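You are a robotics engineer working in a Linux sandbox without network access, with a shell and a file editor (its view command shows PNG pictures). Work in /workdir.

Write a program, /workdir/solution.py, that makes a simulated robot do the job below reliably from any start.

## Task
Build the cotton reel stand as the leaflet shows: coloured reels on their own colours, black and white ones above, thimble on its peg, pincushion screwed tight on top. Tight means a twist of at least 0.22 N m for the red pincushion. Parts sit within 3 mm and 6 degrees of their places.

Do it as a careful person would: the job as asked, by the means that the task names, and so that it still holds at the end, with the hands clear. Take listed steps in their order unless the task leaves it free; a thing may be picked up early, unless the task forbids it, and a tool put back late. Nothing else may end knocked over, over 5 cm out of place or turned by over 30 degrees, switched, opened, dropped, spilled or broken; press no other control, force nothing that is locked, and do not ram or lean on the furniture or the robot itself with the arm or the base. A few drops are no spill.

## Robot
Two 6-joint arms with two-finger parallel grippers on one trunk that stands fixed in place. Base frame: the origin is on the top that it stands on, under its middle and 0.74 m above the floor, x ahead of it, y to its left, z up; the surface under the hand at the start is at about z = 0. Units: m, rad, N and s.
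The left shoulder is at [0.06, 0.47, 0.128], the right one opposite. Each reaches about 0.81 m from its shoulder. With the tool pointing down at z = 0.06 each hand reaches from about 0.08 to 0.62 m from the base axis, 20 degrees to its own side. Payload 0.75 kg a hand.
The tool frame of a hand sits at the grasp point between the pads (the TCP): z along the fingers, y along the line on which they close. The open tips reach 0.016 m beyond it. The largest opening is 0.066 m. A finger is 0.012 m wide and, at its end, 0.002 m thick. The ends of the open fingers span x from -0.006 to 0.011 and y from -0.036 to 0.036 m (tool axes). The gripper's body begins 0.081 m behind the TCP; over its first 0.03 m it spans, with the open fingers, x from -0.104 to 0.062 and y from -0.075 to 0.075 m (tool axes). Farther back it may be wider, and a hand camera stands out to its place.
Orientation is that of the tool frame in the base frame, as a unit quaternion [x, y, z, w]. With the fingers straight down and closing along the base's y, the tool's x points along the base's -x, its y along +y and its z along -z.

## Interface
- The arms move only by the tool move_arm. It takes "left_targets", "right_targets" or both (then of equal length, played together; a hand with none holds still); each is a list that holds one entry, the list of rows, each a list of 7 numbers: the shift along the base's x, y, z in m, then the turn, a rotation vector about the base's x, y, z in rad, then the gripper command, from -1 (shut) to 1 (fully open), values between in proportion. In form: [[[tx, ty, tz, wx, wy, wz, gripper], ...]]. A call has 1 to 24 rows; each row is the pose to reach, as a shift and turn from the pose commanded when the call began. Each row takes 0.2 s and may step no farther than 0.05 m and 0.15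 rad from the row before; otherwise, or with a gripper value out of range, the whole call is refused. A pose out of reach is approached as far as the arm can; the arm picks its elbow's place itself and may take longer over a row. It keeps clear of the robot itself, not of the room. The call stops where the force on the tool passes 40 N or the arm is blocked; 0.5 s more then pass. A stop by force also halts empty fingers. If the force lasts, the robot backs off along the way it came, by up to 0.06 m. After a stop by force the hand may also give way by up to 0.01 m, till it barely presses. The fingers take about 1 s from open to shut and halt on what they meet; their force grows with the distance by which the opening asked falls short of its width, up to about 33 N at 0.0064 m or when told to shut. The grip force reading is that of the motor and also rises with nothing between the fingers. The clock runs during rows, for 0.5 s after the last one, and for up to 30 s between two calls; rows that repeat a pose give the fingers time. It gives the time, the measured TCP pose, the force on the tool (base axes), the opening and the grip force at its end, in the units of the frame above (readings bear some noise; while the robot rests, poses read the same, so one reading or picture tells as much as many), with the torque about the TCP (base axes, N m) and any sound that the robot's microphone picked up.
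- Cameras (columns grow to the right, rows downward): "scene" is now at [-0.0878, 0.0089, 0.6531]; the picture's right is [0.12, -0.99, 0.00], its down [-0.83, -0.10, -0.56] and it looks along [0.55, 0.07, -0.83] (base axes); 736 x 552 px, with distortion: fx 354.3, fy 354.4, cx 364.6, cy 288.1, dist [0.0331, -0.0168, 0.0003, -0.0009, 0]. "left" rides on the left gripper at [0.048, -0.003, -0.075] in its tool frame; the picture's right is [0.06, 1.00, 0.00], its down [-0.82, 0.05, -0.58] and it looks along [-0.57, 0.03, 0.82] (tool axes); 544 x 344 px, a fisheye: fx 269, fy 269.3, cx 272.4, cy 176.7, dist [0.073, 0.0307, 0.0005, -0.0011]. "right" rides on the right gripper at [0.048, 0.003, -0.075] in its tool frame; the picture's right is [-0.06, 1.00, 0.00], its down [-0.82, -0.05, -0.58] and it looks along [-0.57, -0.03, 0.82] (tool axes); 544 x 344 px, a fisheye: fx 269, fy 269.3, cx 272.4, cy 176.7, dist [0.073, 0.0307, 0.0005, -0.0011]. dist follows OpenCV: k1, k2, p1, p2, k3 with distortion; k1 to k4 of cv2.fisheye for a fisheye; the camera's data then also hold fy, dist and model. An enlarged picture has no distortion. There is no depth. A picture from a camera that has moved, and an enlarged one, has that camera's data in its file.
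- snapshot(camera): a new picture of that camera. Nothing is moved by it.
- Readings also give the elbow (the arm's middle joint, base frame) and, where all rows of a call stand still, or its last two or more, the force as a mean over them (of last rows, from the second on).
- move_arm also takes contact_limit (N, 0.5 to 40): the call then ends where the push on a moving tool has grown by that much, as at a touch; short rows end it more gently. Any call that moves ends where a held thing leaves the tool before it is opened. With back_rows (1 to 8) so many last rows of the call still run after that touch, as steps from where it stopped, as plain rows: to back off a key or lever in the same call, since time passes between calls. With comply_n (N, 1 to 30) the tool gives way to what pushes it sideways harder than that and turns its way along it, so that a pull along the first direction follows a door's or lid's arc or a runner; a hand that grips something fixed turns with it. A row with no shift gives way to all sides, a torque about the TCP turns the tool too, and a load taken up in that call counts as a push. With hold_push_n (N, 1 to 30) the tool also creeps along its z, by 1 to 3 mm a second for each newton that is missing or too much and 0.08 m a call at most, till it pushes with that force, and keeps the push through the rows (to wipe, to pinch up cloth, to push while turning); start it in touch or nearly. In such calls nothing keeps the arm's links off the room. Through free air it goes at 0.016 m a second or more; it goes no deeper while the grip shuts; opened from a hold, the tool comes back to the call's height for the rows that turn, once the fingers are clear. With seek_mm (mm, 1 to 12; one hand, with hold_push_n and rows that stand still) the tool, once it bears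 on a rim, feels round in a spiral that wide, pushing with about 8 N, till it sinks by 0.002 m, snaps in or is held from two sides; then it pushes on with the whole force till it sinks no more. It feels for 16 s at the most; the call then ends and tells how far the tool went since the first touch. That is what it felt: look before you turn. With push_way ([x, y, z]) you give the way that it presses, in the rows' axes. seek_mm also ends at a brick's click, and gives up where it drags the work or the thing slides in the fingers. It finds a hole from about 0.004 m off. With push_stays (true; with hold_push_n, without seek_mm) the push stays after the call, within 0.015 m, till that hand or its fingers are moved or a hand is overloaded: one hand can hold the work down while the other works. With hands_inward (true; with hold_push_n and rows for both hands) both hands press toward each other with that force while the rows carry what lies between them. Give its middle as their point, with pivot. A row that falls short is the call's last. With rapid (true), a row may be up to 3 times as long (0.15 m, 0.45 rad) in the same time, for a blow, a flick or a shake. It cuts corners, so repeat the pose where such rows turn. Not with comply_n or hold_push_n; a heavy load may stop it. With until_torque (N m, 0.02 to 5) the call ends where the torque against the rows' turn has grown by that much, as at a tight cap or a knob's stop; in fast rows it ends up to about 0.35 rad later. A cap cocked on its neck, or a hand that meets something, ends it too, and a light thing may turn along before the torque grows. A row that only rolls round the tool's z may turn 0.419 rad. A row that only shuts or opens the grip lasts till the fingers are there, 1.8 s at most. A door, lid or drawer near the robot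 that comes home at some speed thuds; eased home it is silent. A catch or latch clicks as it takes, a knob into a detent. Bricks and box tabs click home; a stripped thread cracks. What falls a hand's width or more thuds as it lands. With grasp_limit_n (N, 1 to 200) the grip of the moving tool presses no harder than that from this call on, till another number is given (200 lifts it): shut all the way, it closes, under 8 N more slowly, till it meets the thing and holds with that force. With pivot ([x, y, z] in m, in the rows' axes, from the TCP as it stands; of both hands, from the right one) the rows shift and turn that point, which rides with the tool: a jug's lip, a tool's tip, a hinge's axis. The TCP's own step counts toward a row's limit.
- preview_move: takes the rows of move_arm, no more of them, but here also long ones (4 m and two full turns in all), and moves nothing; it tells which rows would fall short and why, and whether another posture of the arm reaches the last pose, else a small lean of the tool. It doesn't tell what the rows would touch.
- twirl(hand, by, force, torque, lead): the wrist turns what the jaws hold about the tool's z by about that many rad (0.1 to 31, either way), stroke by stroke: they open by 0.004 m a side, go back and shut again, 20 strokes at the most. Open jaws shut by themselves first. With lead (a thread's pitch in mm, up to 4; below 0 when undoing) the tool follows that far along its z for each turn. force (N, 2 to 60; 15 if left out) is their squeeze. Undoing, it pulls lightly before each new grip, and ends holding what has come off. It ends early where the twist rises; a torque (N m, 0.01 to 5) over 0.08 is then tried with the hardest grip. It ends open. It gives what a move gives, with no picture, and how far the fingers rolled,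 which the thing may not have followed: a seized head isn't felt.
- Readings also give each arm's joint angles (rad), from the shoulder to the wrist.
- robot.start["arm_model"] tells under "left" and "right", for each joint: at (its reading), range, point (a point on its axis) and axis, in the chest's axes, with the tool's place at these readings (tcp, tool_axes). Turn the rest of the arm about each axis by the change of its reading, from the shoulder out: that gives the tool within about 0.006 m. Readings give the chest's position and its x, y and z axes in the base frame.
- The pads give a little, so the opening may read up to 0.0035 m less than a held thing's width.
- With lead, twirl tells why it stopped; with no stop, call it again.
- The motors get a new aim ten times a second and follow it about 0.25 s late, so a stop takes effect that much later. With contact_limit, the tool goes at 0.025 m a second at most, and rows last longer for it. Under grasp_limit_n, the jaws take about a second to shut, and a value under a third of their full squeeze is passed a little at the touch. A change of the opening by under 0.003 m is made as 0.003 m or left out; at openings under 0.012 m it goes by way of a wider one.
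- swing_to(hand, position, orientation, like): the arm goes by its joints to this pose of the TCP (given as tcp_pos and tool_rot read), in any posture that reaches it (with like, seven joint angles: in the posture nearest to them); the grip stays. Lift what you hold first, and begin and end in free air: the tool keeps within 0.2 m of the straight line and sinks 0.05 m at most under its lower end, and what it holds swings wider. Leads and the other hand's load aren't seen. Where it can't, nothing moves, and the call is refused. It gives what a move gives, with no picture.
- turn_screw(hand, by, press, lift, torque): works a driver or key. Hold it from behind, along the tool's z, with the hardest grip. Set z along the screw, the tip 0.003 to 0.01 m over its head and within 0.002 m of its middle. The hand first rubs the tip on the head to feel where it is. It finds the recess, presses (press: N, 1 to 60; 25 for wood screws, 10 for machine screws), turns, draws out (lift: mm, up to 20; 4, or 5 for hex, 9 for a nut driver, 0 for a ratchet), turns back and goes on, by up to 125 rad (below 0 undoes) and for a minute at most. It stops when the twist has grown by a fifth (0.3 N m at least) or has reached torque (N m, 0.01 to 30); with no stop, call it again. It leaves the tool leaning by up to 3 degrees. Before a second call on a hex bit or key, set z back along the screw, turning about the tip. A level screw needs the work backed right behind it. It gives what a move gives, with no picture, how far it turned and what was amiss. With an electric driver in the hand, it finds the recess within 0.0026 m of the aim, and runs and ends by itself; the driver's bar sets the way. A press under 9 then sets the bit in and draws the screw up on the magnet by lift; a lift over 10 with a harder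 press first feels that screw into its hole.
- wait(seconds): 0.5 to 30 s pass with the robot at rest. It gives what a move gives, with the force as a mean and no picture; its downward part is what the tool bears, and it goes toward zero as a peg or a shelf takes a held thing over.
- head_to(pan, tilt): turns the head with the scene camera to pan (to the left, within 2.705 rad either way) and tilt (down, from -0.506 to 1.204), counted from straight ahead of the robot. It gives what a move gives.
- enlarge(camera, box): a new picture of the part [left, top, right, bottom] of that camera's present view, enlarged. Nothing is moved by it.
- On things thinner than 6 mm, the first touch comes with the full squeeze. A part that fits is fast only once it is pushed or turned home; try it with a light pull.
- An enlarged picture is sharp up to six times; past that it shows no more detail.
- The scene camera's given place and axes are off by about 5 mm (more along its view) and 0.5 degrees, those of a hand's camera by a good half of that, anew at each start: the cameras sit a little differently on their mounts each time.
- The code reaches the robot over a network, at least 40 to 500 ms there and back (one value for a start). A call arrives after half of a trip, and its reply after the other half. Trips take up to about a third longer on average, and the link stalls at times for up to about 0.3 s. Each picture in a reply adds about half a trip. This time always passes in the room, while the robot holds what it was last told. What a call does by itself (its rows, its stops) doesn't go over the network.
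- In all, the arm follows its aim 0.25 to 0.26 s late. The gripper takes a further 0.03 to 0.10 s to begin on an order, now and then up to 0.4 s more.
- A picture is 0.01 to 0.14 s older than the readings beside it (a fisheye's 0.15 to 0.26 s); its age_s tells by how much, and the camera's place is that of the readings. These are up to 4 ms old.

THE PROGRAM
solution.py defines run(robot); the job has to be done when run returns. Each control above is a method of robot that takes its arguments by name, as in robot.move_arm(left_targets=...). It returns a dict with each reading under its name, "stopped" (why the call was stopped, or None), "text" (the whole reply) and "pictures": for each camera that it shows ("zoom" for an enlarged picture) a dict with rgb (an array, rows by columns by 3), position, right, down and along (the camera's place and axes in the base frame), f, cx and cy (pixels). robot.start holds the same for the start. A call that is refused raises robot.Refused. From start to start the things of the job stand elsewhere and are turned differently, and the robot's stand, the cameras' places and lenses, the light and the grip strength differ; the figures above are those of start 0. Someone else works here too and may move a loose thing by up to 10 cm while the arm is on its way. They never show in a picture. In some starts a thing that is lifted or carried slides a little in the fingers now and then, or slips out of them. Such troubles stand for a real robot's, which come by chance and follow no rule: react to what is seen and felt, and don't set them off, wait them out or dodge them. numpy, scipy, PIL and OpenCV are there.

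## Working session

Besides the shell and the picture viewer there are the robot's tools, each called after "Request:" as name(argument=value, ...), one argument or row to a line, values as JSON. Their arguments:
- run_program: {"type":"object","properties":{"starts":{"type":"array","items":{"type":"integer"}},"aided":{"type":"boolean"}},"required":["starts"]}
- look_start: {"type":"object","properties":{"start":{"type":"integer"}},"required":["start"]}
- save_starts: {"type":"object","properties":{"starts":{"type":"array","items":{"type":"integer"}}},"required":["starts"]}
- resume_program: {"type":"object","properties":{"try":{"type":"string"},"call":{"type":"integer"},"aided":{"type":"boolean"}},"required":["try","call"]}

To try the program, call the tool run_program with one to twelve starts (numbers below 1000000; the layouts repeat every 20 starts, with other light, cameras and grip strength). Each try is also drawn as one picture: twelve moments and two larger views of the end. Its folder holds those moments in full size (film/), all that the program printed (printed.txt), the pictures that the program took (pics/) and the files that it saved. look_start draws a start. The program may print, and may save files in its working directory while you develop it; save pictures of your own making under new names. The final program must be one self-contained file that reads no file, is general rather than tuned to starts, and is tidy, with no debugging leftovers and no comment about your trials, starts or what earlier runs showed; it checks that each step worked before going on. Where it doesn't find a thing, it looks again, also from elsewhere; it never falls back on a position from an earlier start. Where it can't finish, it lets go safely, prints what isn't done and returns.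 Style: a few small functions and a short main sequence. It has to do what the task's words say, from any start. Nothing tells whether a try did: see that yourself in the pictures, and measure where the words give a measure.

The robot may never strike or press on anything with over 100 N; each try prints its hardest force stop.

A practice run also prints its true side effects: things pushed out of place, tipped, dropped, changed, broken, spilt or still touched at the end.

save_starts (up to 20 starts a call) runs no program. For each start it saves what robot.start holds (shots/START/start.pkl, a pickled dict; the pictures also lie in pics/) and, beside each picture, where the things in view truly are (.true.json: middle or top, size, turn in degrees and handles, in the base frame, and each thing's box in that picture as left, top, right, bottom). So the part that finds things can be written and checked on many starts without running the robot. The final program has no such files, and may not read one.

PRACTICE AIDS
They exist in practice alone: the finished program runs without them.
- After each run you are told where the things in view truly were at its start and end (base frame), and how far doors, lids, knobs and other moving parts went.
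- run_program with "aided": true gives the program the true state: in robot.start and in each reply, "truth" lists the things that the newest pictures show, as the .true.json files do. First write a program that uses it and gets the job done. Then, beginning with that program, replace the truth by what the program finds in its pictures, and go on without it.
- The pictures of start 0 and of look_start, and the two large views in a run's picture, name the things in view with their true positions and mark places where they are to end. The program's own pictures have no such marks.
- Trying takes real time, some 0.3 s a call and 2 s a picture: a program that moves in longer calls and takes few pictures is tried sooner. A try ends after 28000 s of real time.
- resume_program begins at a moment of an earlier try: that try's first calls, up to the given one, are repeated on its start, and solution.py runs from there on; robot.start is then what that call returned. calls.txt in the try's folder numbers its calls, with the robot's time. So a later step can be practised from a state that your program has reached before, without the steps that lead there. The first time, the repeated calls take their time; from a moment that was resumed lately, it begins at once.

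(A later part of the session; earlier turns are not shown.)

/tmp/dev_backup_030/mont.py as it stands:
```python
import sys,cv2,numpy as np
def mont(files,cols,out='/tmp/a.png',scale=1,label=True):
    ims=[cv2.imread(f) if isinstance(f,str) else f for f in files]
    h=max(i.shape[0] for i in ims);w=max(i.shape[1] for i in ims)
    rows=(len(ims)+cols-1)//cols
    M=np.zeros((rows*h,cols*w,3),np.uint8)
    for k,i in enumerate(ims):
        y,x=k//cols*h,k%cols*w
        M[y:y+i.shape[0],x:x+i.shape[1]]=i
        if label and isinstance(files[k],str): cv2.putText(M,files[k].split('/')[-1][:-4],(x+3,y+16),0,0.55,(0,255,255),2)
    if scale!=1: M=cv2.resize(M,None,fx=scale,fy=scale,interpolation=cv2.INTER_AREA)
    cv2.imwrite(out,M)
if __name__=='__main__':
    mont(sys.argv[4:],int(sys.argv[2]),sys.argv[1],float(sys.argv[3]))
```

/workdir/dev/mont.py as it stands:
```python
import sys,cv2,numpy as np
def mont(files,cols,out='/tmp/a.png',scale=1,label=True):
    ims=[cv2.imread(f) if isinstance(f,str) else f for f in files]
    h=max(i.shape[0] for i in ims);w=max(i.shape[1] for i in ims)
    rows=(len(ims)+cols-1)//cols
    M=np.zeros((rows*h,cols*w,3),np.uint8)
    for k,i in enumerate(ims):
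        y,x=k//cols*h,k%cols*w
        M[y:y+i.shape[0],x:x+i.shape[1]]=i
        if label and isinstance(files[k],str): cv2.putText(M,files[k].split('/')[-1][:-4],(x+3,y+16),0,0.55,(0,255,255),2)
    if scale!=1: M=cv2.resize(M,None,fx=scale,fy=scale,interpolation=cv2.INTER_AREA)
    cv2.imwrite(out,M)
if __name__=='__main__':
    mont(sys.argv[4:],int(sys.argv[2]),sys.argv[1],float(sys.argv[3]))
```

Request:
run_program(
  starts=[61,62,63,64,68,69,70,72,76,77],
)

```text
start 61: the program ran to its end; ended at 899 s after 568 calls; force stops 0; side effects: none; picture: runs/031_start61/film.png
truly, at the start (base frame, m): reel stand foot middle [0.311, -0.041, 0.087], turned -87.0 degrees; red cotton reel middle [0.086, 0.125, 0.021], turned -49.0 degrees; orange cotton reel middle [0.383, -0.37, 0.021], turned 165.0 degrees; yellow cotton reel middle [0.14, -0.024, 0.021], turned -56.0 degrees; green cotton reel middle [0.116, 0.2, 0.021], turned -12.0 degrees; teal cotton reel middle [0.433, -0.218, 0.021], turned -78.0 degrees; blue cotton reel middle [0.479, -0.099, 0.021], turned -42.0 degrees; purple cotton reel middle [0.328, 0.262, 0.021], turned 74.0 degrees; pink cotton reel middle [0.334, 0.156, 0.021], turned 26.0 degrees; white cotton reel middle [0.395, -0.282, 0.021], turned 136.0 degrees; black cotton reel middle [0.148, 0.053, 0.021], turned -64.0 degrees; white cotton reel middle [0.188, 0.28, 0.021], turned 18.0 degrees; black cotton reel middle [0.442, 0.228, 0.021], turned -167.0 degrees; silver thimble middle [0.194, 0.233, 0.012], turned 12.0 degrees; long turned pillar middle [0.477, 0.056, 0.034], turned -179.0 degrees; round tier middle [0.2, -0.32, 0.02], turned 22.0 degrees
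truly, at the end (base frame, m): reel stand foot middle [0.312, -0.044, 0.087], turned -89.0 degrees; red cotton reel middle [0.256, -0.046, 0.043], turned -79.0 degrees; orange cotton reel middle [0.279, -0.098, 0.043], turned -152.0 degrees; yellow cotton reel middle [0.333, -0.119, 0.043], turned -86.0 degrees; green cotton reel middle [0.385, -0.095, 0.043], turned -58.0 degrees; teal cotton reel middle [0.405, -0.043, 0.043], turned -2.0 degrees; blue cotton reel middle [0.383, 0.009, 0.043], turned -11.0 degrees; purple cotton reel middle [0.33, 0.031, 0.043], turned 45.0 degrees; pink cotton reel middle [0.277, 0.008, 0.043], turned 12.0 degrees; white cotton reel middle [0.304, -0.069, 0.121], turned 151.0 degrees; black cotton reel middle [0.358, -0.071, 0.121], turned -25.0 degrees; white cotton reel middle [0.359, -0.017, 0.121], turned -31.0 degrees; black cotton reel middle [0.306, -0.018, 0.121], turned 157.0 degrees; silver thimble middle [0.211, -0.047, 0.034], turned -2.0 degrees; long turned pillar middle [0.332, -0.043, 0.056], turned 158.0 degrees; round tier middle [0.331, -0.044, 0.11], turned 88.0 degrees
The stand is built and the pincushion is tight.

start 62: the program ran to its end; ended at 988 s after 559 calls; force stops 0; side effects: none; picture: runs/031_start62/film.png
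truly, at the start (base frame, m): reel stand foot middle [0.346, 0.005, 0.087], turned 7.0 degrees; red cotton reel middle [0.592, 0.328, 0.021], turned 7.0 degrees; orange cotton reel middle [0.127, -0.17, 0.021], turned 154.0 degrees; yellow cotton reel middle [0.49, 0.13, 0.021], turned -1.0 degrees; green cotton reel middle [0.252, 0.347, 0.021], turned -109.0 degrees; teal cotton reel middle [0.464, -0.298, 0.021], turned -110.0 degrees; blue cotton reel middle [0.199, 0.118, 0.021], turned 24.0 degrees; purple cotton reel middle [0.43, 0.311, 0.021], turned 84.0 degrees; pink cotton reel middle [0.186, 0.219, 0.021], turned -171.0 degrees; white cotton reel middle [0.523, -0.331, 0.021], turned 64.0 degrees; black cotton reel middle [0.373, 0.304, 0.021], turned -128.0 degrees; white cotton reel middle [0.417, 0.207, 0.021], turned -114.0 degrees; black cotton reel middle [0.496, -0.041, 0.021], turned -166.0 degrees; silver thimble middle [0.303, 0.266, 0.012], turned -94.0 degrees; long turned pillar middle [0.584, -0.36, 0.034], turned -15.0 degrees; round tier middle [0.319, -0.415, 0.02], turned -7.0 degrees
truly, at the end (base frame, m): reel stand foot middle [0.346, 0.009, 0.087], turned 8.0 degrees; red cotton reel middle [0.354, -0.044, 0.043], turned -17.0 degrees; orange cotton reel middle [0.402, -0.017, 0.043], turned 142.0 degrees; yellow cotton reel middle [0.417, 0.039, 0.043], turned -67.0 degrees; green cotton reel middle [0.386, 0.088, 0.043], turned -126.0 degrees; teal cotton reel middle [0.331, 0.102, 0.043], turned -101.0 degrees; blue cotton reel middle [0.284, 0.072, 0.043], turned -12.0 degrees; purple cotton reel middle [0.27, 0.017, 0.043], turned 39.0 degrees; pink cotton reel middle [0.298, -0.031, 0.043], turned -131.0 degrees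; white cotton reel middle [0.374, 0.005, 0.121], turned 158.0 degrees; black cotton reel middle [0.366, 0.058, 0.121], turned 163.0 degrees; white cotton reel middle [0.313, 0.05, 0.121], turned -138.0 degrees; black cotton reel middle [0.32, -0.002, 0.121], turned -151.0 degrees; silver thimble middle [0.361, -0.091, 0.034], turned -100.0 degrees; long turned pillar middle [0.344, 0.028, 0.056], turned 35.0 degrees; round tier middle [0.343, 0.028, 0.11], turned 98.0 degrees
The stand is built and the pincushion is tight.

start 63: the program ran to its end; ended at 1054 s after 605 calls; force stops 0; side effects: none; picture: runs/031_start63/film.png
truly, at the start (base frame, m): reel stand foot middle [0.306, 0.0, 0.087], turned -90.0 degrees; red cotton reel middle [0.281, 0.175, 0.021], turned -171.0 degrees; orange cotton reel middle [0.364, -0.142, 0.021], turned -3.0 degrees; yellow cotton reel middle [0.422, 0.317, 0.021], turned 108.0 degrees; green cotton reel middle [0.312, 0.374, 0.021], turned -179.0 degrees; teal cotton reel middle [0.462, -0.118, 0.021], turned -52.0 degrees; blue cotton reel middle [0.131, -0.072, 0.021], turned 144.0 degrees; purple cotton reel middle [0.237, 0.403, 0.021], turned 77.0 degrees; pink cotton reel middle [0.107, 0.165, 0.021], turned -46.0 degrees; white cotton reel middle [0.478, 0.103, 0.021], turned -116.0 degrees; black cotton reel middle [0.196, 0.131, 0.021], turned 95.0 degrees; white cotton reel middle [0.107, 0.223, 0.021], turned -172.0 degrees; black cotton reel middle [0.111, 0.328, 0.021], turned 24.0 degrees; silver thimble middle [0.383, 0.164, 0.012], turned 108.0 degrees; long turned pillar middle [0.465, -0.317, 0.034], turned 87.0 degrees; round tier middle [0.182, -0.312, 0.02], turned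 -94.0 degrees
truly, at the end (base frame, m): reel stand foot middle [0.305, 0.001, 0.087], turned -89.0 degrees; red cotton reel middle [0.25, 0.002, 0.043], turned 177.0 degrees; orange cotton reel middle [0.272, -0.052, 0.043], turned 13.0 degrees; yellow cotton reel middle [0.325, -0.072, 0.043], turned 140.0 degrees; green cotton reel middle [0.377, -0.05, 0.043], turned -133.0 degrees; teal cotton reel middle [0.398, 0.002, 0.043], turned 6.0 degrees; blue cotton reel middle [0.376, 0.055, 0.043], turned 174.0 degrees; purple cotton reel middle [0.323, 0.076, 0.043], turned 53.0 degrees; pink cotton reel middle [0.272, 0.054, 0.043], turned -27.0 degrees; white cotton reel middle [0.353, 0.027, 0.121], turned 179.0 degrees; black cotton reel middle [0.349, -0.026, 0.121], turned 122.0 degrees; white cotton reel middle [0.298, -0.022, 0.121], turned 157.0 degrees; black cotton reel middle [0.299, 0.03, 0.121], turned -112.0 degrees; silver thimble middle [0.205, 0.001, 0.034], turned 81.0 degrees; long turned pillar middle [0.325, 0.002, 0.056], turned 117.0 degrees; round tier middle [0.325, 0.002, 0.11], turned -93.0 degrees
Setback: the purple reel was not gripped.
The stand is built and the pincushion is tight.

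start 64: the program ran to its end; ended at 986 s after 597 calls; force stops 0; side effects: none; picture: runs/031_start64/film.png
truly, at the start (base frame, m): reel stand foot middle [0.368, -0.047, 0.087], turned -90.0 degrees; red cotton reel middle [0.408, 0.15, 0.021], turned -19.0 degrees; orange cotton reel middle [0.41, -0.31, 0.021], turned 127.0 degrees; yellow cotton reel middle [0.178, -0.207, 0.021], turned -26.0 degrees; green cotton reel middle [0.324, 0.261, 0.021], turned -42.0 degrees; teal cotton reel middle [0.522, -0.113, 0.021], turned -10.0 degrees; blue cotton reel middle [0.102, 0.178, 0.021], turned -111.0 degrees; purple cotton reel middle [0.096, 0.07, 0.021], turned 169.0 degrees; pink cotton reel middle [0.525, 0.28, 0.021], turned 96.0 degrees; white cotton reel middle [0.418, -0.233, 0.021], turned -22.0 degrees; black cotton reel middle [0.184, 0.242, 0.021], turned 0.0 degrees; white cotton reel middle [0.265, 0.325, 0.021], turned 57.0 degrees; black cotton reel middle [0.386, 0.237, 0.021], turned -149.0 degrees; silver thimble middle [0.102, -0.005, 0.012], turned 172.0 degrees; long turned pillar middle [0.474, -0.329, 0.034], turned 154.0 degrees; round tier middle [0.279, -0.436, 0.02], turned -51.0 degrees
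truly, at the end (base frame, m): reel stand foot middle [0.368, -0.05, 0.087], turned -92.0 degrees; red cotton reel middle [0.314, -0.048, 0.043], turned -40.0 degrees; orange cotton reel middle [0.333, -0.101, 0.043], turned 156.0 degrees; yellow cotton reel middle [0.384, -0.125, 0.043], turned -42.0 degrees; green cotton reel middle [0.438, -0.105, 0.043], turned 20.0 degrees; teal cotton reel middle [0.462, -0.053, 0.043], turned 65.0 degrees; blue cotton reel middle [0.441, 0.001, 0.043], turned -83.0 degrees; purple cotton reel middle [0.39, 0.024, 0.043], turned -166.0 degrees; pink cotton reel middle [0.337, 0.004, 0.043], turned 64.0 degrees; white cotton reel middle [0.359, -0.074, 0.121], turned -10.0 degrees; black cotton reel middle [0.412, -0.079, 0.121], turned 40.0 degrees; white cotton reel middle [0.416, -0.025, 0.121], turned 5.0 degrees; black cotton reel middle [0.363, -0.022, 0.121], turned -174.0 degrees; silver thimble middle [0.267, -0.045, 0.034], turned 78.0 degrees; long turned pillar middle [0.388, -0.05, 0.056], turned -174.0 degrees; round tier middle [0.387, -0.05, 0.11], turned -4.0 degrees
Setback: the green reel was not gripped.
The stand is built and the pincushion is tight.

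start 68: the program ran to its end; ended at 1400 s after 901 calls; force stops 0; side effects: none; picture: runs/031_start68/film.png
truly, at the start (base frame, m): reel stand foot middle [0.307, -0.082, 0.087], turned -91.0 degrees; red cotton reel middle [0.27, 0.239, 0.021], turned 101.0 degrees; orange cotton reel middle [0.302, -0.278, 0.021], turned -106.0 degrees; yellow cotton reel middle [0.093, 0.157, 0.021], turned 141.0 degrees; green cotton reel middle [0.02, 0.272, 0.021], turned 15.0 degrees; teal cotton reel middle [0.395, -0.239, 0.021], turned 23.0 degrees; blue cotton reel middle [0.095, 0.262, 0.021], turned -65.0 degrees; purple cotton reel middle [0.165, 0.258, 0.021], turned 23.0 degrees; pink cotton reel middle [0.352, 0.066, 0.021], turned -73.0 degrees; white cotton reel middle [0.194, -0.229, 0.021], turned 83.0 degrees; black cotton reel middle [0.09, 0.019, 0.021], turned 17.0 degrees; white cotton reel middle [0.144, 0.333, 0.021], turned 12.0 degrees; black cotton reel middle [0.187, 0.078, 0.021], turned -119.0 degrees; silver thimble middle [0.38, 0.146, 0.012], turned 136.0 degrees; long turned pillar middle [0.065, -0.223, 0.034], turned -133.0 degrees; round tier middle [0.251, -0.418, 0.02], turned 99.0 degrees
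truly, at the end (base frame, m): reel stand foot middle [0.344, -0.08, 0.087], turned -110.0 degrees; red cotton reel middle [0.293, -0.06, 0.043], turned 45.0 degrees; orange cotton reel middle [0.295, -0.117, 0.043], turned -104.0 degrees; yellow cotton reel middle [0.337, -0.156, 0.043], turned 87.0 degrees; green cotton reel middle [0.393, -0.154, 0.043], turned -59.0 degrees; teal cotton reel middle [0.432, -0.112, 0.043], turned 80.0 degrees; blue cotton reel middle [0.43, -0.057, 0.043], turned -78.0 degrees; purple cotton reel middle [0.388, -0.017, 0.043], turned -4.0 degrees; pink cotton reel middle [0.331, -0.019, 0.043], turned -85.0 degrees; white cotton reel middle [0.194, -0.229, 0.021], turned 83.0 degrees; black cotton reel middle [0.09, 0.019, 0.021], turned 17.0 degrees; white cotton reel middle [0.144, 0.333, 0.021], turned 12.0 degrees; black cotton reel middle [0.187, 0.078, 0.021], turned -119.0 degrees; silver thimble middle [0.249, -0.044, 0.034], turned 99.0 degrees; long turned pillar middle [0.362, -0.086, 0.056], turned -179.0 degrees; round tier middle [0.362, -0.087, 0.11], turned 159.0 degrees
Setback: the green reel is not where it was.
Setback: the tier does not go on.
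Setback: the tier does not go on.
Setback: the tier does not go on.
Setback: the short pillar is held askew.
Setback: the short pillar cannot be brought to its place.
Setback: the short pillar cannot be brought to its place.
Setback: the short pillar cannot be brought to its place.
Setback: the short pillar cannot be brought to its place.
Setback: the short pillar cannot be brought to its place.
Setback: the stand was not found.
Setback: the stand was not found.
Setback: the stand was not found.
Setback: the stand was not found.
Setback: the stand was not found.
Setback: the stand was not found.
Setback: the stand was not found.
Setback: the stand was not found.
Setback: the stand was not found.
Setback: the stand was not found.
The hands may not be clear.
Not done: short pillar, black reel, white reel, black reel, white reel, washer, pincushion, tightening the pincushion

start 69: the program ran to its end; ended at 1072 s after 742 calls; force stops 0; side effects: reel cushion is still touched; picture: runs/031_start69/film.png
truly, at the start (base frame, m): reel stand foot middle [0.314, -0.092, 0.087], turned -91.0 degrees; red cotton reel middle [0.242, 0.161, 0.021], turned 40.0 degrees; orange cotton reel middle [0.335, -0.268, 0.021], turned -152.0 degrees; yellow cotton reel middle [0.09, -0.135, 0.021], turned -2.0 degrees; green cotton reel middle [0.469, -0.005, 0.021], turned 158.0 degrees; teal cotton reel middle [0.244, -0.289, 0.021], turned -67.0 degrees; blue cotton reel middle [0.455, 0.218, 0.021], turned 161.0 degrees; purple cotton reel middle [0.225, 0.221, 0.021], turned -139.0 degrees; pink cotton reel middle [0.12, -0.062, 0.021], turned -125.0 degrees; white cotton reel middle [0.439, -0.356, 0.021], turned -85.0 degrees; black cotton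 reel middle [0.331, 0.107, 0.021], turned 162.0 degrees; white cotton reel middle [0.299, 0.258, 0.021], turned 106.0 degrees; black cotton reel middle [0.499, 0.135, 0.021], turned 90.0 degrees; silver thimble middle [0.467, -0.252, 0.012], turned -56.0 degrees; long turned pillar middle [0.472, -0.124, 0.034], turned -48.0 degrees; round tier middle [0.25, -0.41, 0.02], turned 154.0 degrees
truly, at the end (base frame, m): reel stand foot middle [0.314, -0.092, 0.087], turned -91.0 degrees; red cotton reel middle [0.26, -0.092, 0.043], turned 31.0 degrees; orange cotton reel middle [0.28, -0.145, 0.043], turned -122.0 degrees; yellow cotton reel middle [0.333, -0.167, 0.043], turned -48.0 degrees; green cotton reel middle [0.385, -0.146, 0.043], turned 171.0 degrees; teal cotton reel middle [0.408, -0.094, 0.043], turned -6.0 degrees; blue cotton reel middle [0.386, -0.04, 0.043], turned 130.0 degrees; purple cotton reel middle [0.334, -0.018, 0.043], turned -137.0 degrees; pink cotton reel middle [0.281, -0.039, 0.043], turned -96.0 degrees; white cotton reel middle [0.36, -0.068, 0.121], turned -41.0 degrees; black cotton reel middle [0.36, -0.12, 0.121], turned -150.0 degrees; white cotton reel middle [0.308, -0.117, 0.121], turned 43.0 degrees; black cotton reel middle [0.308, -0.065, 0.121], turned 76.0 degrees; silver thimble middle [0.214, -0.091, 0.034], turned -26.0 degrees; long turned pillar middle [0.334, -0.093, 0.056], turned -34.0 degrees; round tier middle [0.334, -0.092, 0.11], turned -91.0 degrees
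Setback: the short pillar was not gripped.
Setback: the pincushion does not go on.
Setback: there is no room to put the pincushion down.
Setback: there is no room to put the pincushion down.
Setback: there is no room to put the pincushion down.
Setback: there is no room to put the pincushion down.
Setback: there is no room to put the pincushion down.
Setback: there is no room to put the pincushion down.
Setback: there is no room to put the pincushion down.
Setback: there is no room to put the pincushion down.
Setback: there is no room to put the pincushion down.
Setback: there is no room to put the pincushion down.
Setback: there is no room to put the pincushion down.
Setback: there is no room to put the pincushion down.
Setback: there is no room to put the pincushion down.
Setback: there is no room to put the pincushion down.
Setback: there is no room to put the pincushion down.
The hands may not be clear.
Not done: pincushion, tightening the pincushion

start 70: the program ran to its end; ended at 1527 s after 767 calls; force stops 0; side effects: none; picture: runs/031_start70/film.png
truly, at the start (base frame, m): reel stand foot middle [0.306, -0.1, 0.087], turned -90.0 degrees; red cotton reel middle [0.292, 0.071, 0.021], turned -29.0 degrees; orange cotton reel middle [0.394, -0.531, 0.021], turned 97.0 degrees; yellow cotton reel middle [0.087, 0.095, 0.021], turned 31.0 degrees; green cotton reel middle [0.44, 0.042, 0.021], turned -71.0 degrees; teal cotton reel middle [0.336, -0.307, 0.021], turned -122.0 degrees; blue cotton reel middle [0.469, -0.048, 0.021], turned 176.0 degrees; purple cotton reel middle [0.294, 0.16, 0.021], turned -78.0 degrees; pink cotton reel middle [0.556, 0.17, 0.021], turned 117.0 degrees; white cotton reel middle [0.452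, -0.338, 0.021], turned -116.0 degrees; black cotton reel middle [0.296, 0.329, 0.021], turned -172.0 degrees; white cotton reel middle [0.474, 0.128, 0.021], turned -121.0 degrees; black cotton reel middle [0.513, 0.285, 0.021], turned -111.0 degrees; silver thimble middle [0.382, 0.294, 0.012], turned 160.0 degrees; long turned pillar middle [0.466, -0.222, 0.034], turned 103.0 degrees; round tier middle [0.251, -0.439, 0.02], turned 5.0 degrees
truly, at the end (base frame, m): reel stand foot middle [0.304, -0.1, 0.087], turned -90.0 degrees; red cotton reel middle [0.25, -0.1, 0.043], turned -27.0 degrees; orange cotton reel middle [0.271, -0.154, 0.043], turned 170.0 degrees; yellow cotton reel middle [0.323, -0.175, 0.043], turned -45.0 degrees; green cotton reel middle [0.376, -0.152, 0.043], turned -88.0 degrees; teal cotton reel middle [0.397, -0.1, 0.043], turned -38.0 degrees; blue cotton reel middle [0.375, -0.047, 0.043], turned 157.0 degrees; purple cotton reel middle [0.323, -0.025, 0.043], turned -96.0 degrees; pink cotton reel middle [0.271, -0.047, 0.043], turned 100.0 degrees; white cotton reel middle [0.351, -0.076, 0.121], turned -73.0 degrees; black cotton reel middle [0.299, -0.072, 0.121], turned 156.0 degrees; white cotton reel middle [0.296, -0.125, 0.121], turned -163.0 degrees; black cotton reel middle [0.35, -0.128, 0.121], turned -130.0 degrees; silver thimble middle [0.204, -0.101, 0.034], turned 75.0 degrees; long turned pillar middle [0.323, -0.101, 0.056], turned 131.0 degrees; round tier middle [0.324, -0.1, 0.11], turned 88.0 degrees
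Setback: the thimble is held askew.
Setback: the left arm was stopped: stopped in row 7 (left hand): the held thing left the tool; the commanded pose is now the measured one.
Setback: the black reel does not go on.
The stand is built and the pincushion is tight.

start 72: the program ran to its end; ended at 930 s after 568 calls; force stops 0; side effects: none; picture: runs/031_start72/film.png
truly, at the start (base frame, m): reel stand foot middle [0.359, -0.05, 0.087], turned -91.0 degrees; red cotton reel middle [0.193, -0.031, 0.021], turned 106.0 degrees; orange cotton reel middle [0.217, -0.324, 0.021], turned 169.0 degrees; yellow cotton reel middle [0.128, -0.053, 0.021], turned -11.0 degrees; green cotton reel middle [0.449, 0.298, 0.021], turned -85.0 degrees; teal cotton reel middle [0.343, 0.106, 0.021], turned 51.0 degrees; blue cotton reel middle [0.519, 0.166, 0.021], turned -61.0 degrees; purple cotton reel middle [0.411, 0.085, 0.021], turned 176.0 degrees; pink cotton reel middle [0.249, 0.202, 0.021], turned -166.0 degrees; white cotton reel middle [0.502, -0.296, 0.021], turned 8.0 degrees; black cotton reel middle [0.124, 0.084, 0.021], turned 155.0 degrees; white cotton reel middle [0.333, 0.206, 0.021], turned -31.0 degrees; black cotton reel middle [0.507, 0.111, 0.021], turned 10.0 degrees; silver thimble middle [0.239, 0.132, 0.012], turned -67.0 degrees; long turned pillar middle [0.478, -0.191, 0.034], turned -129.0 degrees; round tier middle [0.37, -0.259, 0.02], turned 174.0 degrees
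truly, at the end (base frame, m): reel stand foot middle [0.357, -0.05, 0.087], turned -90.0 degrees; red cotton reel middle [0.303, -0.051, 0.043], turned 94.0 degrees; orange cotton reel middle [0.324, -0.103, 0.043], turned -177.0 degrees; yellow cotton reel middle [0.376, -0.125, 0.043], turned -41.0 degrees; green cotton reel middle [0.429, -0.103, 0.043], turned -130.0 degrees; teal cotton reel middle [0.451, -0.051, 0.043], turned 97.0 degrees; blue cotton reel middle [0.429, 0.002, 0.043], turned -92.0 degrees; purple cotton reel middle [0.377, 0.024, 0.043], turned 160.0 degrees; pink cotton reel middle [0.324, 0.003, 0.043], turned -166.0 degrees; white cotton reel middle [0.349, -0.076, 0.121], turned 39.0 degrees; black cotton reel middle [0.403, -0.076, 0.121], turned -175.0 degrees; white cotton reel middle [0.403, -0.023, 0.121], turned -80.0 degrees; black cotton reel middle [0.351, -0.023, 0.121], turned -2.0 degrees; silver thimble middle [0.258, -0.051, 0.034], turned -81.0 degrees; long turned pillar middle [0.377, -0.05, 0.056], turned -98.0 degrees; round tier middle [0.377, -0.05, 0.11], turned -91.0 degrees
The stand is built and the pincushion is tight.

start 76: the program ran to its end; ended at 977 s after 570 calls; force stops 0; side effects: none; picture: runs/031_start76/film.png
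truly, at the start (base frame, m): reel stand foot middle [0.339, -0.057, 0.087], turned -87.0 degrees; red cotton reel middle [0.535, 0.177, 0.021], turned 90.0 degrees; orange cotton reel middle [0.498, -0.404, 0.021], turned -63.0 degrees; yellow cotton reel middle [0.36, 0.23, 0.021], turned -112.0 degrees; green cotton reel middle [0.584, 0.266, 0.021], turned 51.0 degrees; teal cotton reel middle [0.37, -0.232, 0.021], turned 19.0 degrees; blue cotton reel middle [0.118, 0.001, 0.021], turned 107.0 degrees; purple cotton reel middle [0.13, 0.172, 0.021], turned 119.0 degrees; pink cotton reel middle [0.358, 0.176, 0.021], turned 97.0 degrees; white cotton reel middle [0.166, -0.154, 0.021], turned 61.0 degrees; black cotton reel middle [0.282, 0.374, 0.021], turned 164.0 degrees; white cotton reel middle [0.459, 0.158, 0.021], turned -66.0 degrees; black cotton reel middle [0.516, -0.032, 0.021], turned 102.0 degrees; silver thimble middle [0.513, -0.188, 0.012], turned -32.0 degrees; long turned pillar middle [0.515, 0.024, 0.034], turned 152.0 degrees; round tier middle [0.242, -0.33, 0.02], turned 144.0 degrees
truly, at the end (base frame, m): reel stand foot middle [0.339, -0.058, 0.087], turned -87.0 degrees; red cotton reel middle [0.284, -0.06, 0.043], turned 35.0 degrees; orange cotton reel middle [0.308, -0.112, 0.043], turned -26.0 degrees; yellow cotton reel middle [0.361, -0.131, 0.043], turned -167.0 degrees; green cotton reel middle [0.413, -0.108, 0.043], turned -12.0 degrees; teal cotton reel middle [0.432, -0.054, 0.043], turned 105.0 degrees; blue cotton reel middle [0.408, -0.001, 0.043], turned 123.0 degrees; purple cotton reel middle [0.355, 0.018, 0.043], turned 137.0 degrees; pink cotton reel middle [0.304, -0.006, 0.043], turned 87.0 degrees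; white cotton reel middle [0.335, -0.084, 0.121], turned 36.0 degrees; black cotton reel middle [0.33, -0.033, 0.121], turned 124.0 degrees; white cotton reel middle [0.383, -0.028, 0.121], turned -122.0 degrees; black cotton reel middle [0.388, -0.082, 0.121], turned 167.0 degrees; silver thimble middle [0.239, -0.062, 0.034], turned -11.0 degrees; long turned pillar middle [0.358, -0.056, 0.056], turned 140.0 degrees; round tier middle [0.359, -0.057, 0.11], turned -176.0 degrees
The stand is built and the pincushion is tight.

start 77: the program ran to its end; ended at 1157 s after 573 calls; force stops 0; side effects: none; picture: runs/031_start77/film.png
truly, at the start (base frame, m): reel stand foot middle [0.304, -0.037, 0.087], turned -99.0 degrees; red cotton reel middle [0.103, 0.09, 0.021], turned -58.0 degrees; orange cotton reel middle [0.36, -0.197, 0.021], turned -176.0 degrees; yellow cotton reel middle [0.136, 0.235, 0.021], turned -116.0 degrees; green cotton reel middle [0.453, 0.139, 0.021], turned 168.0 degrees; teal cotton reel middle [0.244, -0.237, 0.021], turned 37.0 degrees; blue cotton reel middle [0.241, 0.331, 0.021], turned 50.0 degrees; purple cotton reel middle [0.518, 0.214, 0.021], turned -75.0 degrees; pink cotton reel middle [0.502, 0.279, 0.021], turned 17.0 degrees; white cotton reel middle [0.505, -0.009, 0.021], turned -10.0 degrees; black cotton reel middle [0.245, 0.201, 0.021], turned -163.0 degrees; white cotton reel middle [0.306, 0.393, 0.021], turned -81.0 degrees; black cotton reel middle [0.403, 0.343, 0.021], turned -137.0 degrees; silver thimble middle [0.513, 0.075, 0.012], turned -11.0 degrees; long turned pillar middle [0.551, -0.345, 0.034], turned -5.0 degrees; round tier middle [0.307, -0.403, 0.02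], turned -123.0 degrees
truly, at the end (base frame, m): reel stand foot middle [0.301, -0.035, 0.087], turned -103.0 degrees; red cotton reel middle [0.248, -0.024, 0.043], turned -101.0 degrees; orange cotton reel middle [0.257, -0.078, 0.043], turned -172.0 degrees; yellow cotton reel middle [0.303, -0.112, 0.043], turned -129.0 degrees; green cotton reel middle [0.359, -0.102, 0.043], turned -115.0 degrees; teal cotton reel middle [0.392, -0.056, 0.043], turned 84.0 degrees; blue cotton reel middle [0.382, 0.0, 0.043], turned 22.0 degrees; purple cotton reel middle [0.337, 0.033, 0.043], turned -103.0 degrees; pink cotton reel middle [0.281, 0.024, 0.043], turned -28.0 degrees; white cotton reel middle [0.288, -0.059, 0.121], turned -10.0 degrees; black cotton reel middle [0.34, -0.072, 0.121], turned -147.0 degrees; white cotton reel middle [0.352, -0.019, 0.121], turned -173.0 degrees; black cotton reel middle [0.301, -0.007, 0.121], turned 179.0 degrees; silver thimble middle [0.203, -0.013, 0.034], turned -38.0 degrees; long turned pillar middle [0.32, -0.04, 0.056], turned 20.0 degrees; round tier middle [0.32, -0.039, 0.11], turned -103.0 degrees
Setback: the right arm was stopped: stopped in row 6 (right hand): the held thing left the tool; the commanded pose is now the measured one.
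Setback: the left arm was stopped: stopped in row 6 (left hand): the held thing left the tool; the commanded pose is now the measured one.
The stand is built and the pincushion is tight.
```

```bash
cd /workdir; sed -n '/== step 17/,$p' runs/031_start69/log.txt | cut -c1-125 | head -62
```

```text
 843 == step 17 call 470
 843 pick pincushion right 20
 846 sight pincushion right 0.51 [ 4.4  0.   0.4  0.  -0.  -0. ] k087
 850   at [ 0.9 -0.8 -0.6 -0.  -0.3  0.3] width 46.70 22.90
 858  watch 0.48 [0. 0. 0. 0. 0. 0.] k088
 862   load 0.42 0.54 [ 2.4 -0.1 -1.6  0.1  2.5 -0. ] w 46.70 k089
 863   stand 0.37 [-0.5  0.3  0.2  0.   0.1 -0.3] k090
 869   over [-0.2  0.6  3.9  0.3 -0.   0. ]
 873   down [ 0.1  0.5  1.3  0.2  0.1 -0.1] [ 0.6 -1.5  2.2]
 878   load 0.42 0.56 [ 0.3  0.3 -0.7 -0.8  4.9  0.4] w 46.70 k091
 878   seat [-0.4  0.2  0.8 -3.6  3.3 -0.1]
 898  watch 0.48 [-0.  0.  0.  0.  0. -0.] k092
 903   load 0.50 0.59 [ 0.6 -0.1 -0.3 -0.3 -0.9  0.2] w 46.40 
 904   stand 0.38 [-0.2  0.7  0.2  0.   0.   0. ] k093
 908   over [-0.  -0.2  4.7  0.4 -0.2  0. ]
 913   down [ 1.4  1.1  6.6  0.6 -0.4 -0.1] [0.2 0.3 9.5]
 927   load 0.31 0.47 [ 5.1  0.2 -6.5 -0.9 24.4  0.8] w 45.60 k094
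 927   seat [ -1.   -2.8   6.4 -18.9  12.4  -1. ]
 953  watch 0.48 [ 0. -0.  0.  0.  0.  0.] k095
 957   load 0.45 0.53 [-0.5  0.1  0.   0.   1.2 -0.1] w 45.60 
 957   stand 0.45 [-0.1  0.6  0.3 -0.  -0.  -0. ] k096
 965   over [-0.1 -0.6  1.8  0.   0.2 -0.3]
 969   down [ 0.9  0.7  6.5  0.9 -0.9  0. ] [-1.4 -1.3  7.8]
 984   load 0.30 0.39 [ -7.    0.    5.6   0.4 -13.6  -0.4] w 45.60 k097
 984   seat [ 6.4 10.2  7.  13.1 -8.6  0.5]
1004  watch 0.48 [-0.  0.  0.  0.  0. -0.] k098
1008   load 0.45 0.53 [ 0.1 -0.  -0.3  0.1 -0.5 -0.1] w 45.60 
1008   stand 0.46 [-0.1  0.7  0.  -0.   0.  -0. ] k099
1016   over [ 0.2 -0.   2.  -0.1 -0.2  0.1]
1022   down [ 2.4  1.8  8.6  1.  -0.5 -0.2] [1.3 1.9 8.7]
1039   load 0.46 0.54 [ 0.1 -0.2 -0.4  0.  -0.2 -0. ] w 45.60 
1039   seat [ 4.2  3.5  6.8  2.2 -1.4 -0.1]
1067  watch 0.48 [-0. -0.  0.  0.  0. -0.] k100
1071   load 0.44 0.52 [ 0.1 -0.   0.4  0.1  0.1 -0.1] w 45.60 k101
1071   stand 0.47 [-0.1  0.8  0.2 -0.   0.  -0. ] k102
1076   over [ 0.5  0.4  4.7 -0.  -0.1  0.1]
1083   down [ 1.7  2.   8.3  0.9 -0.9  0.1] [0.1 1.7 8.4]
1099   load 0.44 0.52 [-0.4  0.1 -0.   0.1  0.2 -0.1] w 45.60 k103
1099   seat [ 3.6  5.1  6.   2.1 -1.9  0. ]
1119  watch 0.48 [-0. -0.  0.  0.  0. -0.] k104
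1123   load 0.36 0.51 [ 5.5 -0.2 -6.8  0.9 11.  -0.9] w 45.60 k105
1128  watch 0.48 [ 0. -0.  0.  0.  0.  0.] k106
1132   load 0.50 0.58 [ 0.2  0.4  0.1  0.1 -0.1 -0.1] w 45.60 
1133   stand 0.47 [-0.2  0.7  0.2 -0.  -0.  -0. ] k107
1137   over [ 0.1  0.5  5.   0.2 -0.1  0.1]
1142   down [ 0.7  1.3  7.2  0.9 -0.5  0. ] [ 0.  -0.2  7.3]
1156   load 0.35 0.43 [-0.5 -0.2 -0.6 -0.  -0.2  0. ] w 45.60 k108
1156   seat [ 2.1  3.4  4.5  1.8 -1.  -0.1]
1176  watch 0.49 [-0. -0.  0.  0.  0. -0.] k109
1179   load 0.30 0.39 [-13.3  -0.5   8.8  -0.  -19.8   0. ] w 45.60 k110
1179 TROUBLE Trouble('the pincushion does not go on') call 546
1179 == step 117 call 546
1196 survey foot [0.52, 0.52] [-0. -0.  0.  0.  0.  0.]
1196 found
1196 survey 0 missing [] k111
1196 TROUBLE Trouble('there is no room to put the pincushion down') call 560
1196 == step 217 call 560
1209 survey foot [0.52, 0.52] [-0. -0.  0.  0.  0.  0.]
1209 found
1209 survey 0 missing [] k112
1210 TROUBLE Trouble('there is no room to put the pincushion down') call 573
1210 == step 317 call 573
```

```bash
cd /workdir && sed -n '/== step 10 /,$p' runs/031_start68/log.txt | grep -v ' watch 0' | cut -c1-105 | head -95
```

```text
 538 == step 10 call 303
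 538 pick tier right 10
 541 sight tier right 0.59 [ 0.2 -2.   0.2 -0.1 -0.1  0.1] k059
 546   at [-0.   0.1  0.1 -0.1 -0.  -0.4] width 26.00 22.80
 557   load 0.60 0.60 [-0.1  1.4 -0.   0.8  0.  -0.3] w 26.00 
 557   stand 0.65 [ 1.4 -0.7 -0.4  0.  -0.   0.5] k061
 563   over [ 0.2 -0.1  6.7  0.1 -0.2  0. ]
 568   down [ 1.3  1.8 21.3  2.3 -1.2 -0.3] [-1.7 -0.6 22.4]
 577   load 0.61 0.61 [ 0.3 -0.3 -0.6  0.3  2.4  0.4] w 26.00 
 578   stand 0.65 [ 1.6 -0.7 -0.5  0.  -0.   0.5] k063
 581   over [ 0.2  0.3  3.9  0.2 -0.1 -0.3]
 588   down [ 0.9  1.2 22.1  2.2 -1.  -0.3] [-0.3 -2.6 24.2]
 598   load 0.62 0.62 [0.3 0.1 0.2 0.2 1.  0.3] w 26.00 
 598   stand 0.64 [ 1.6 -0.7 -0.5  0.  -0.   0.4] k065
 602   over [-0.4  0.2  4.6  0.  -0.   0.4]
 607   down [ 0.9  1.7 21.7  2.6 -1.1 -0.5] [-2.  -3.5 25.7]
 620   load 0.61 0.61 [ 0.4 -0.2  0.1  0.2  0.9  0.1] w 26.00 
 620   stand 0.68 [ 1.5 -0.8 -0.5  0.  -0.   0.5] k067
 623   over [-0.   0.   5.7  0.1  0.1  0. ]
 629   down [ 0.9  1.4 21.6  2.3 -1.1 -0.6] [-1.8 -3.5 23.4]
 641   load 0.62 0.62 [-0.1 -0.1 -0.5  0.   0.4  0.1] w 26.00 
 641   stand 0.68 [ 1.5 -0.7 -0.5  0.  -0.   0.4] k069
 644   over [ 0.   0.1  4.5  0.2 -0.1  0.3]
 650   down [ 0.9  1.4 22.   2.5 -1.  -0.6] [-0.4 -2.2 24.1]
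 659   load 0.62 0.62 [ 0.4 -0.3  0.4  0.   0.5  0.1] w 26.00 
 660   stand 0.62 [ 1.7 -0.7 -0.5  0.  -0.   0.4] k071
 664   over [ 0.1 -0.   3.2  0.   0.2  0.1]
 670   down [ 1.4  1.6 21.7  2.3 -1.1 -0.3] [-1.8 -3.8 26.2]
 681   load 0.63 0.63 [-0.   0.5 -0.2  0.1  0.9  0.2] w 26.00 
 681   stand 0.67 [ 1.5 -0.6 -0.5  0.  -0.   0.4] k073
 684   over [ 0.1 -0.1  4.3  0.  -0.  -0. ]
 691   down [ 1.5  2.  21.8  2.4 -1.1 -0.6] [-2.4 -4.3 23.1]
 701   load 0.63 0.63 [-0.1 -0.3 -0.3  0.   0.3  0.1] w 26.00 
 701   stand 0.60 [ 1.6 -0.6 -0.5  0.  -0.   0.4] k075
 706   over [ 0.1 -0.1  4.5  0.3 -0.   0.1]
 712   down [ 1.7  2.1 22.3  2.  -1.2 -0.4] [-1.1 -3.7 22.2]
 716 TROUBLE Trouble('the tier does not go on') call 374
 716 == step 110 call 374
 731 survey foot [0.56, 0.56] [ 0. -0. -0. -0.  0.  0.]
 732 found sho 0.59 bla 0.61 whi 0.57 bla 0.60 whi 0.57 was 0.62 pin 0.51
 732 survey 7 missing [] k076
 744   load 0.53 0.61 [ 1.5  0.9  1.6 -0.3  1.   0.5] w 26.00 
 751   over [ 0.8 -0.1  2.1  0.2 -0.1  0.2]
 752   put down [-0.1 -0.2 -0.7  0.3 -0.   0.6]
 756   check 0.60 [ 1.7 -0.2  0.   0.  -0.3 -3.3] open 51.00 k077
 756 == step 10 call 402
 756 pick tier right 10
 758 sight tier right 0.63 [ 0.5 -0.2  0.1  0.  -0.1 -0. ] k078
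 762   at [-1.2  0.  -0.5  0.1  0.2  0.3] width 26.00 22.60
 775   load 0.55 0.63 [ 0.6  1.2  3.9  0.5 -0.1  0.2] w 26.00 
 776   stand 0.65 [ 1.6 -0.8 -0.5  0.  -0.   0.5] k080
 780   over [0.1 0.3 6.2 0.2 0.2 0.4]
 785   down [ 0.2  1.9 20.9  2.1 -1.4  0.2] [ 1.1  2.1 13.5]
 798   load 0.42 0.52 [ 0.3  0.2 -1.4  1.2  3.3  3. ] w 25.80 k082
 798   stand 0.30 [ 0.6 -0.4 -0.2  0.  -0.   0.2] k083
 806   over [-0.5  0.5  4.4  0.3 -0.2  0.3]
 811   down [-0.5  3.1 19.5  2.3 -1.2  0.2] [-0.6  0.1 22.3]
 823   load 0.32 0.56 [ 1.8 -0.3 -2.9  1.2  6.4  3.8] w 25.80 k085
 832   load 0.57 0.65 [0.4 0.5 0.1 0.2 0.2 1. ] w 25.80 
 832   stand 0.63 [ 1.4 -0.5 -0.5  0.  -0.   0.3] k087
 837   over [-0.5 -0.4  3.9  0.1 -0.   0.2]
 842   down [ 1.1  2.5 21.5  2.2 -0.7 -0.7] [-1.3 -3.9 22.7]
 850   load 0.58 0.58 [ 0.5 -0.5 -0.6  0.5  1.1  0.8] w 25.80 
 851   stand 0.67 [ 1.5 -0.7 -0.6  0.  -0.   0.4] k089
 853   over [ 0.2  0.3  4.8 -0.  -0.1 -0. ]
 860   down [ 1.7  1.7 22.2  2.7 -1.1 -1.1] [-2.  -5.1 25.6]
 869   load 0.58 0.58 [0.3 0.4 0.1 0.1 0.6 0.5] w 25.80 
 869   stand 0.68 [ 1.3 -0.7 -0.5  0.  -0.   0.4] k091
 874   over [ 0.4  0.4  2.9 -0.   0.1  0.3]
 880   down [ 1.6  2.1 22.3  2.2 -0.6 -0.7] [-0.9 -4.8 24.5]
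 891   load 0.58 0.66 [ 0.2 -0.3  0.   0.1  0.   0.1] w 25.80 
 891   stand 0.66 [ 1.6 -0.6 -0.6  0.  -0.   0.3] k093
 897   over [ 0.2 -0.1  4.   0.  -0.1  0.1]
 903   down [ 2.1  1.4 21.8  2.  -0.9 -0.8] [-1.2 -4.  24.7]
 911   load 0.58 0.58 [-0.2  0.1 -0.2  0.   0.1  0. ] w 25.80 
 912   stand 0.70 [ 1.5 -0.5 -0.5  0.  -0.   0.4] k095
 915   over [-0.5 -0.   2.2 -0.2 -0.1  0. ]
 921   down [ 1.6  2.  22.3  2.2 -1.  -0.9] [-0.8 -3.8 26.1]
 925 TROUBLE Trouble('the tier does not go on') call 471
 925 == step 210 call 471
 942 survey foot [0.57, 0.57] [ 0.  0. -0. -0. -0.  0.]
 943 found sho 0.58 bla 0.59 whi 0.57 bla 0.61 whi 0.58 was 0.62 pin 0.51
 943 survey 7 missing [] k096
 952   load 0.61 0.61 [ 0.1 -0.1 -0.3 -0.2  0.1  0.3] w 25.80 
 955   over [-0.6 -0.2  3.7  0.3 -0.3 -0. ]
 957   put down [-0.9  0.3 -0.3  0.2 -0.1  0.5]
 960   check 0.57 [ 7.9  2.3 -0.2  0.1 -0.4  0.5] open 51.00 k097
 960 == step 10 call 496
 960 pick tier right 10
 962 sight tier right 0.63 [ 0.9 -0.   0.3  0.  -0.1  0.2] k098
 966   at [-0.3 -0.6 -1.  -0.1 -0.4  0.2] width 26.00 22.10
 976   load 0.59 0.59 [-0.4  1.4  0.8  0.7  0.1 -0.3] w 26.00 
 977   stand 0.65 [ 1.5 -0.7 -0.4  0.  -0.   0.5] k100
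 980   over [-0.5 -0.1  4.2 -0.2  0.1  0.5]
 985   down [ 0.2  1.  21.8  1.8 -1.2  0.2] [ 0.2 -0.1 16.7]
```

```bash
cd /workdir && python3 dev/mont.py /tmp/m.png 2 0.8 runs/031_start68/k061*.jpg runs/031_start68/k080*.jpg runs/031_start69/k090*.jpg runs/031_start69/k091*.jpg runs/031_start69/k093*.jpg runs/031_start69/k099*.jpg; grep -E ' cal | state' runs/031_start68/log.txt | cut -c1-190 | tail -11;  sed -n '/== step 310/,$p' runs/031_start68/log.txt | grep -v ' watch 0' | cut -c1-105 | head -44
```

```text
  57  cal left 0.83 [ 0.1  0.1  0.2  0.  -0.   0. ] k006
  57  state [ -2.44  -1.73   3.57   2.1   -4.5   -1.92  -9.25  -2.    -4.7   21.56  -4.8  -12.66  -3.25   0.06   0.08  -0.2    1.1   -0.14]
  63  cal right 0.50 [ 1.7 10.5  2.7  0.8 -2.6  5. ] k007
  66  cal right 0.63 [ 0.7 -1.4 -7.2 -1.2 -0.8 -0.3] k008
  69  cal right 0.74 [-8.5  4.3 -6.3 -1.2 -1.2  0.4] k009
  74  cal right 0.67 [ 0.6  0.8  0.5 -0.9 -0.6 -0.3] k010
  77  cal right 0.82 [-2.1  1.6  0.6 -0.6 -0.5 -0.4] k011
  80  cal right 0.81 [-0.9 -1.  -0.8 -0.6 -0.   0.1] k012
  83  cal right 0.74 [-0.2 -0.4 -0.  -0.2 -0.3  0.1] k013
  87  cal right 0.78 [ 0.1  0.4  0.4 -0.2 -0.3 -0. ] k014
  87  state [  3.19   0.72  -2.05   3.57  -9.69  -8.28 -13.05   2.26  -9.2   72.16  47.41  51.26   9.75   7.35  -2.43  12.26  -7.79  -0.53]
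1130 == step 310 call 571
1149 survey foot [0.57, 0.57] [ 0. -0. -0. -0. -0.  0.]
1150 found sho 0.58 bla 0.61 whi 0.58 bla 0.59 whi 0.57 was 0.61 pin 0.51
1150 survey 7 missing [] k115
1161   load 0.56 0.64 [ 0.5 -0.1 -0.3  0.2  0.8  0.1] w 26.00 
1166   over [-0.4 -0.3  3.9 -0.   0.1 -0.1]
1167   put down [ 0.2  0.6  0.5  0.2 -0.  -0.1]
1170   check 0.61 [ 7.8  1.1  0.   0.1 -0.3  1. ] open 51.00 k116
1170 == step 10 call 596
1171 pick tier right 10
1173 sight tier right 0.63 [ 0.5 -0.2  0.2  0.  -0.1 -0.1] k117
1177   at [-0.3 -0.1 -0.8 -0.3  0.2 -0. ] width 26.00 22.60
1186   load 0.60 0.60 [-0.4  1.2  0.7  0.5  0.2 -0.4] w 26.00 
1187   stand 0.61 [ 1.5 -0.6 -0.4  0.  -0.   0.4] k119
1190   over [ 0.2  0.1  6.3 -0.2 -0.2  0.1]
1195   down [ 1.1  1.6 21.7  2.2 -1.1 -0.1] [ 1.3  0.7 15.1]
1205   load 0.55 0.63 [ 0.3 -0.1 -0.  -0.3  1.4 -0.5] w 26.00 
1206   stand 0.66 [ 1.6 -0.7 -0.5  0.  -0.   0.4] k121
1210   over [ 0.2 -0.1  4.6  0.3 -0.1 -0.1]
1215   down [ 1.2  1.5 21.5  2.1 -1.2 -0.4] [-2.1 -3.2 22.9]
1226   load 0.55 0.63 [ 0.2 -0.2 -0.4  0.1  1.1 -0.6] w 25.80 
1227   stand 0.66 [ 1.7 -0.7 -0.5  0.  -0.   0.5] k123
1231   over [ 0.1  0.3  3.8 -0.1 -0.  -0.3]
1237   down [ 0.3  1.1 21.9  2.4 -1.4 -0.1] [-1.9 -3.4 23.8]
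1253   load 0.55 0.63 [ 0.3  0.1 -0.2 -0.1  0.7 -0.6] w 25.80 
1253   stand 0.64 [ 1.4 -0.7 -0.4  0.  -0.   0.4] k125
1258   over [ 0.2  0.2  5.6  0.3 -0.  -0.3]
1264   down [ 0.7  0.8 22.3  2.1 -1.1 -0.2] [-1.7 -4.2 23.3]
1278   load 0.56 0.64 [ 0.2 -0.1  0.1 -0.1  0.3 -0.6] w 25.80 
1278   stand 0.64 [ 1.3 -0.7 -0.4  0.  -0.   0.4] k127
1283   over [ 0.3  0.1  4.3  0.3 -0.1 -0.1]
1288   down [ 1.   1.  22.5  2.1 -1.4 -0.3] [-1.2 -3.8 23.8]
1303   load 0.57 0.65 [-0.1  0.2  0.2 -0.1  0.6 -0.5] w 25.80 
1303   stand 0.65 [ 1.  -0.7 -0.3  0.  -0.   0.4] k129
1312   over [-0.  -0.6  2.3 -0.1  0.   0.1]
1317   down [ 1.2  1.4 22.6  2.3 -1.2 -0.3] [-1.6 -3.1 23.6]
1329   load 0.57 0.65 [ 0.6  0.1  0.  -0.2  0.8 -0.6] w 25.80 
1330   stand 0.54 [ 0.4 -0.7 -0.2  0.  -0.   0.5] k131
1335   over [-0.3  0.   4.2 -0.2  0.1  0.1]
1341   down [ 0.8  1.8 23.2  2.7 -1.4 -0.7] [-3.4 -4.4 27.8]
1353   load 0.57 0.65 [ 0.1 -0.6 -0.3  0.1  0.9 -0.6] w 25.60 
1353   stand 0.56 [-0.6 -0.5  0.   0.  -0.   0.3] k133
1359   over [-0.2 -0.1  4.2  0.1  0.1 -0.2]
1363   down [-0.4 -0.3  0.9  0.  -0.  -0.3] [0.8 0.9 1.9]
```

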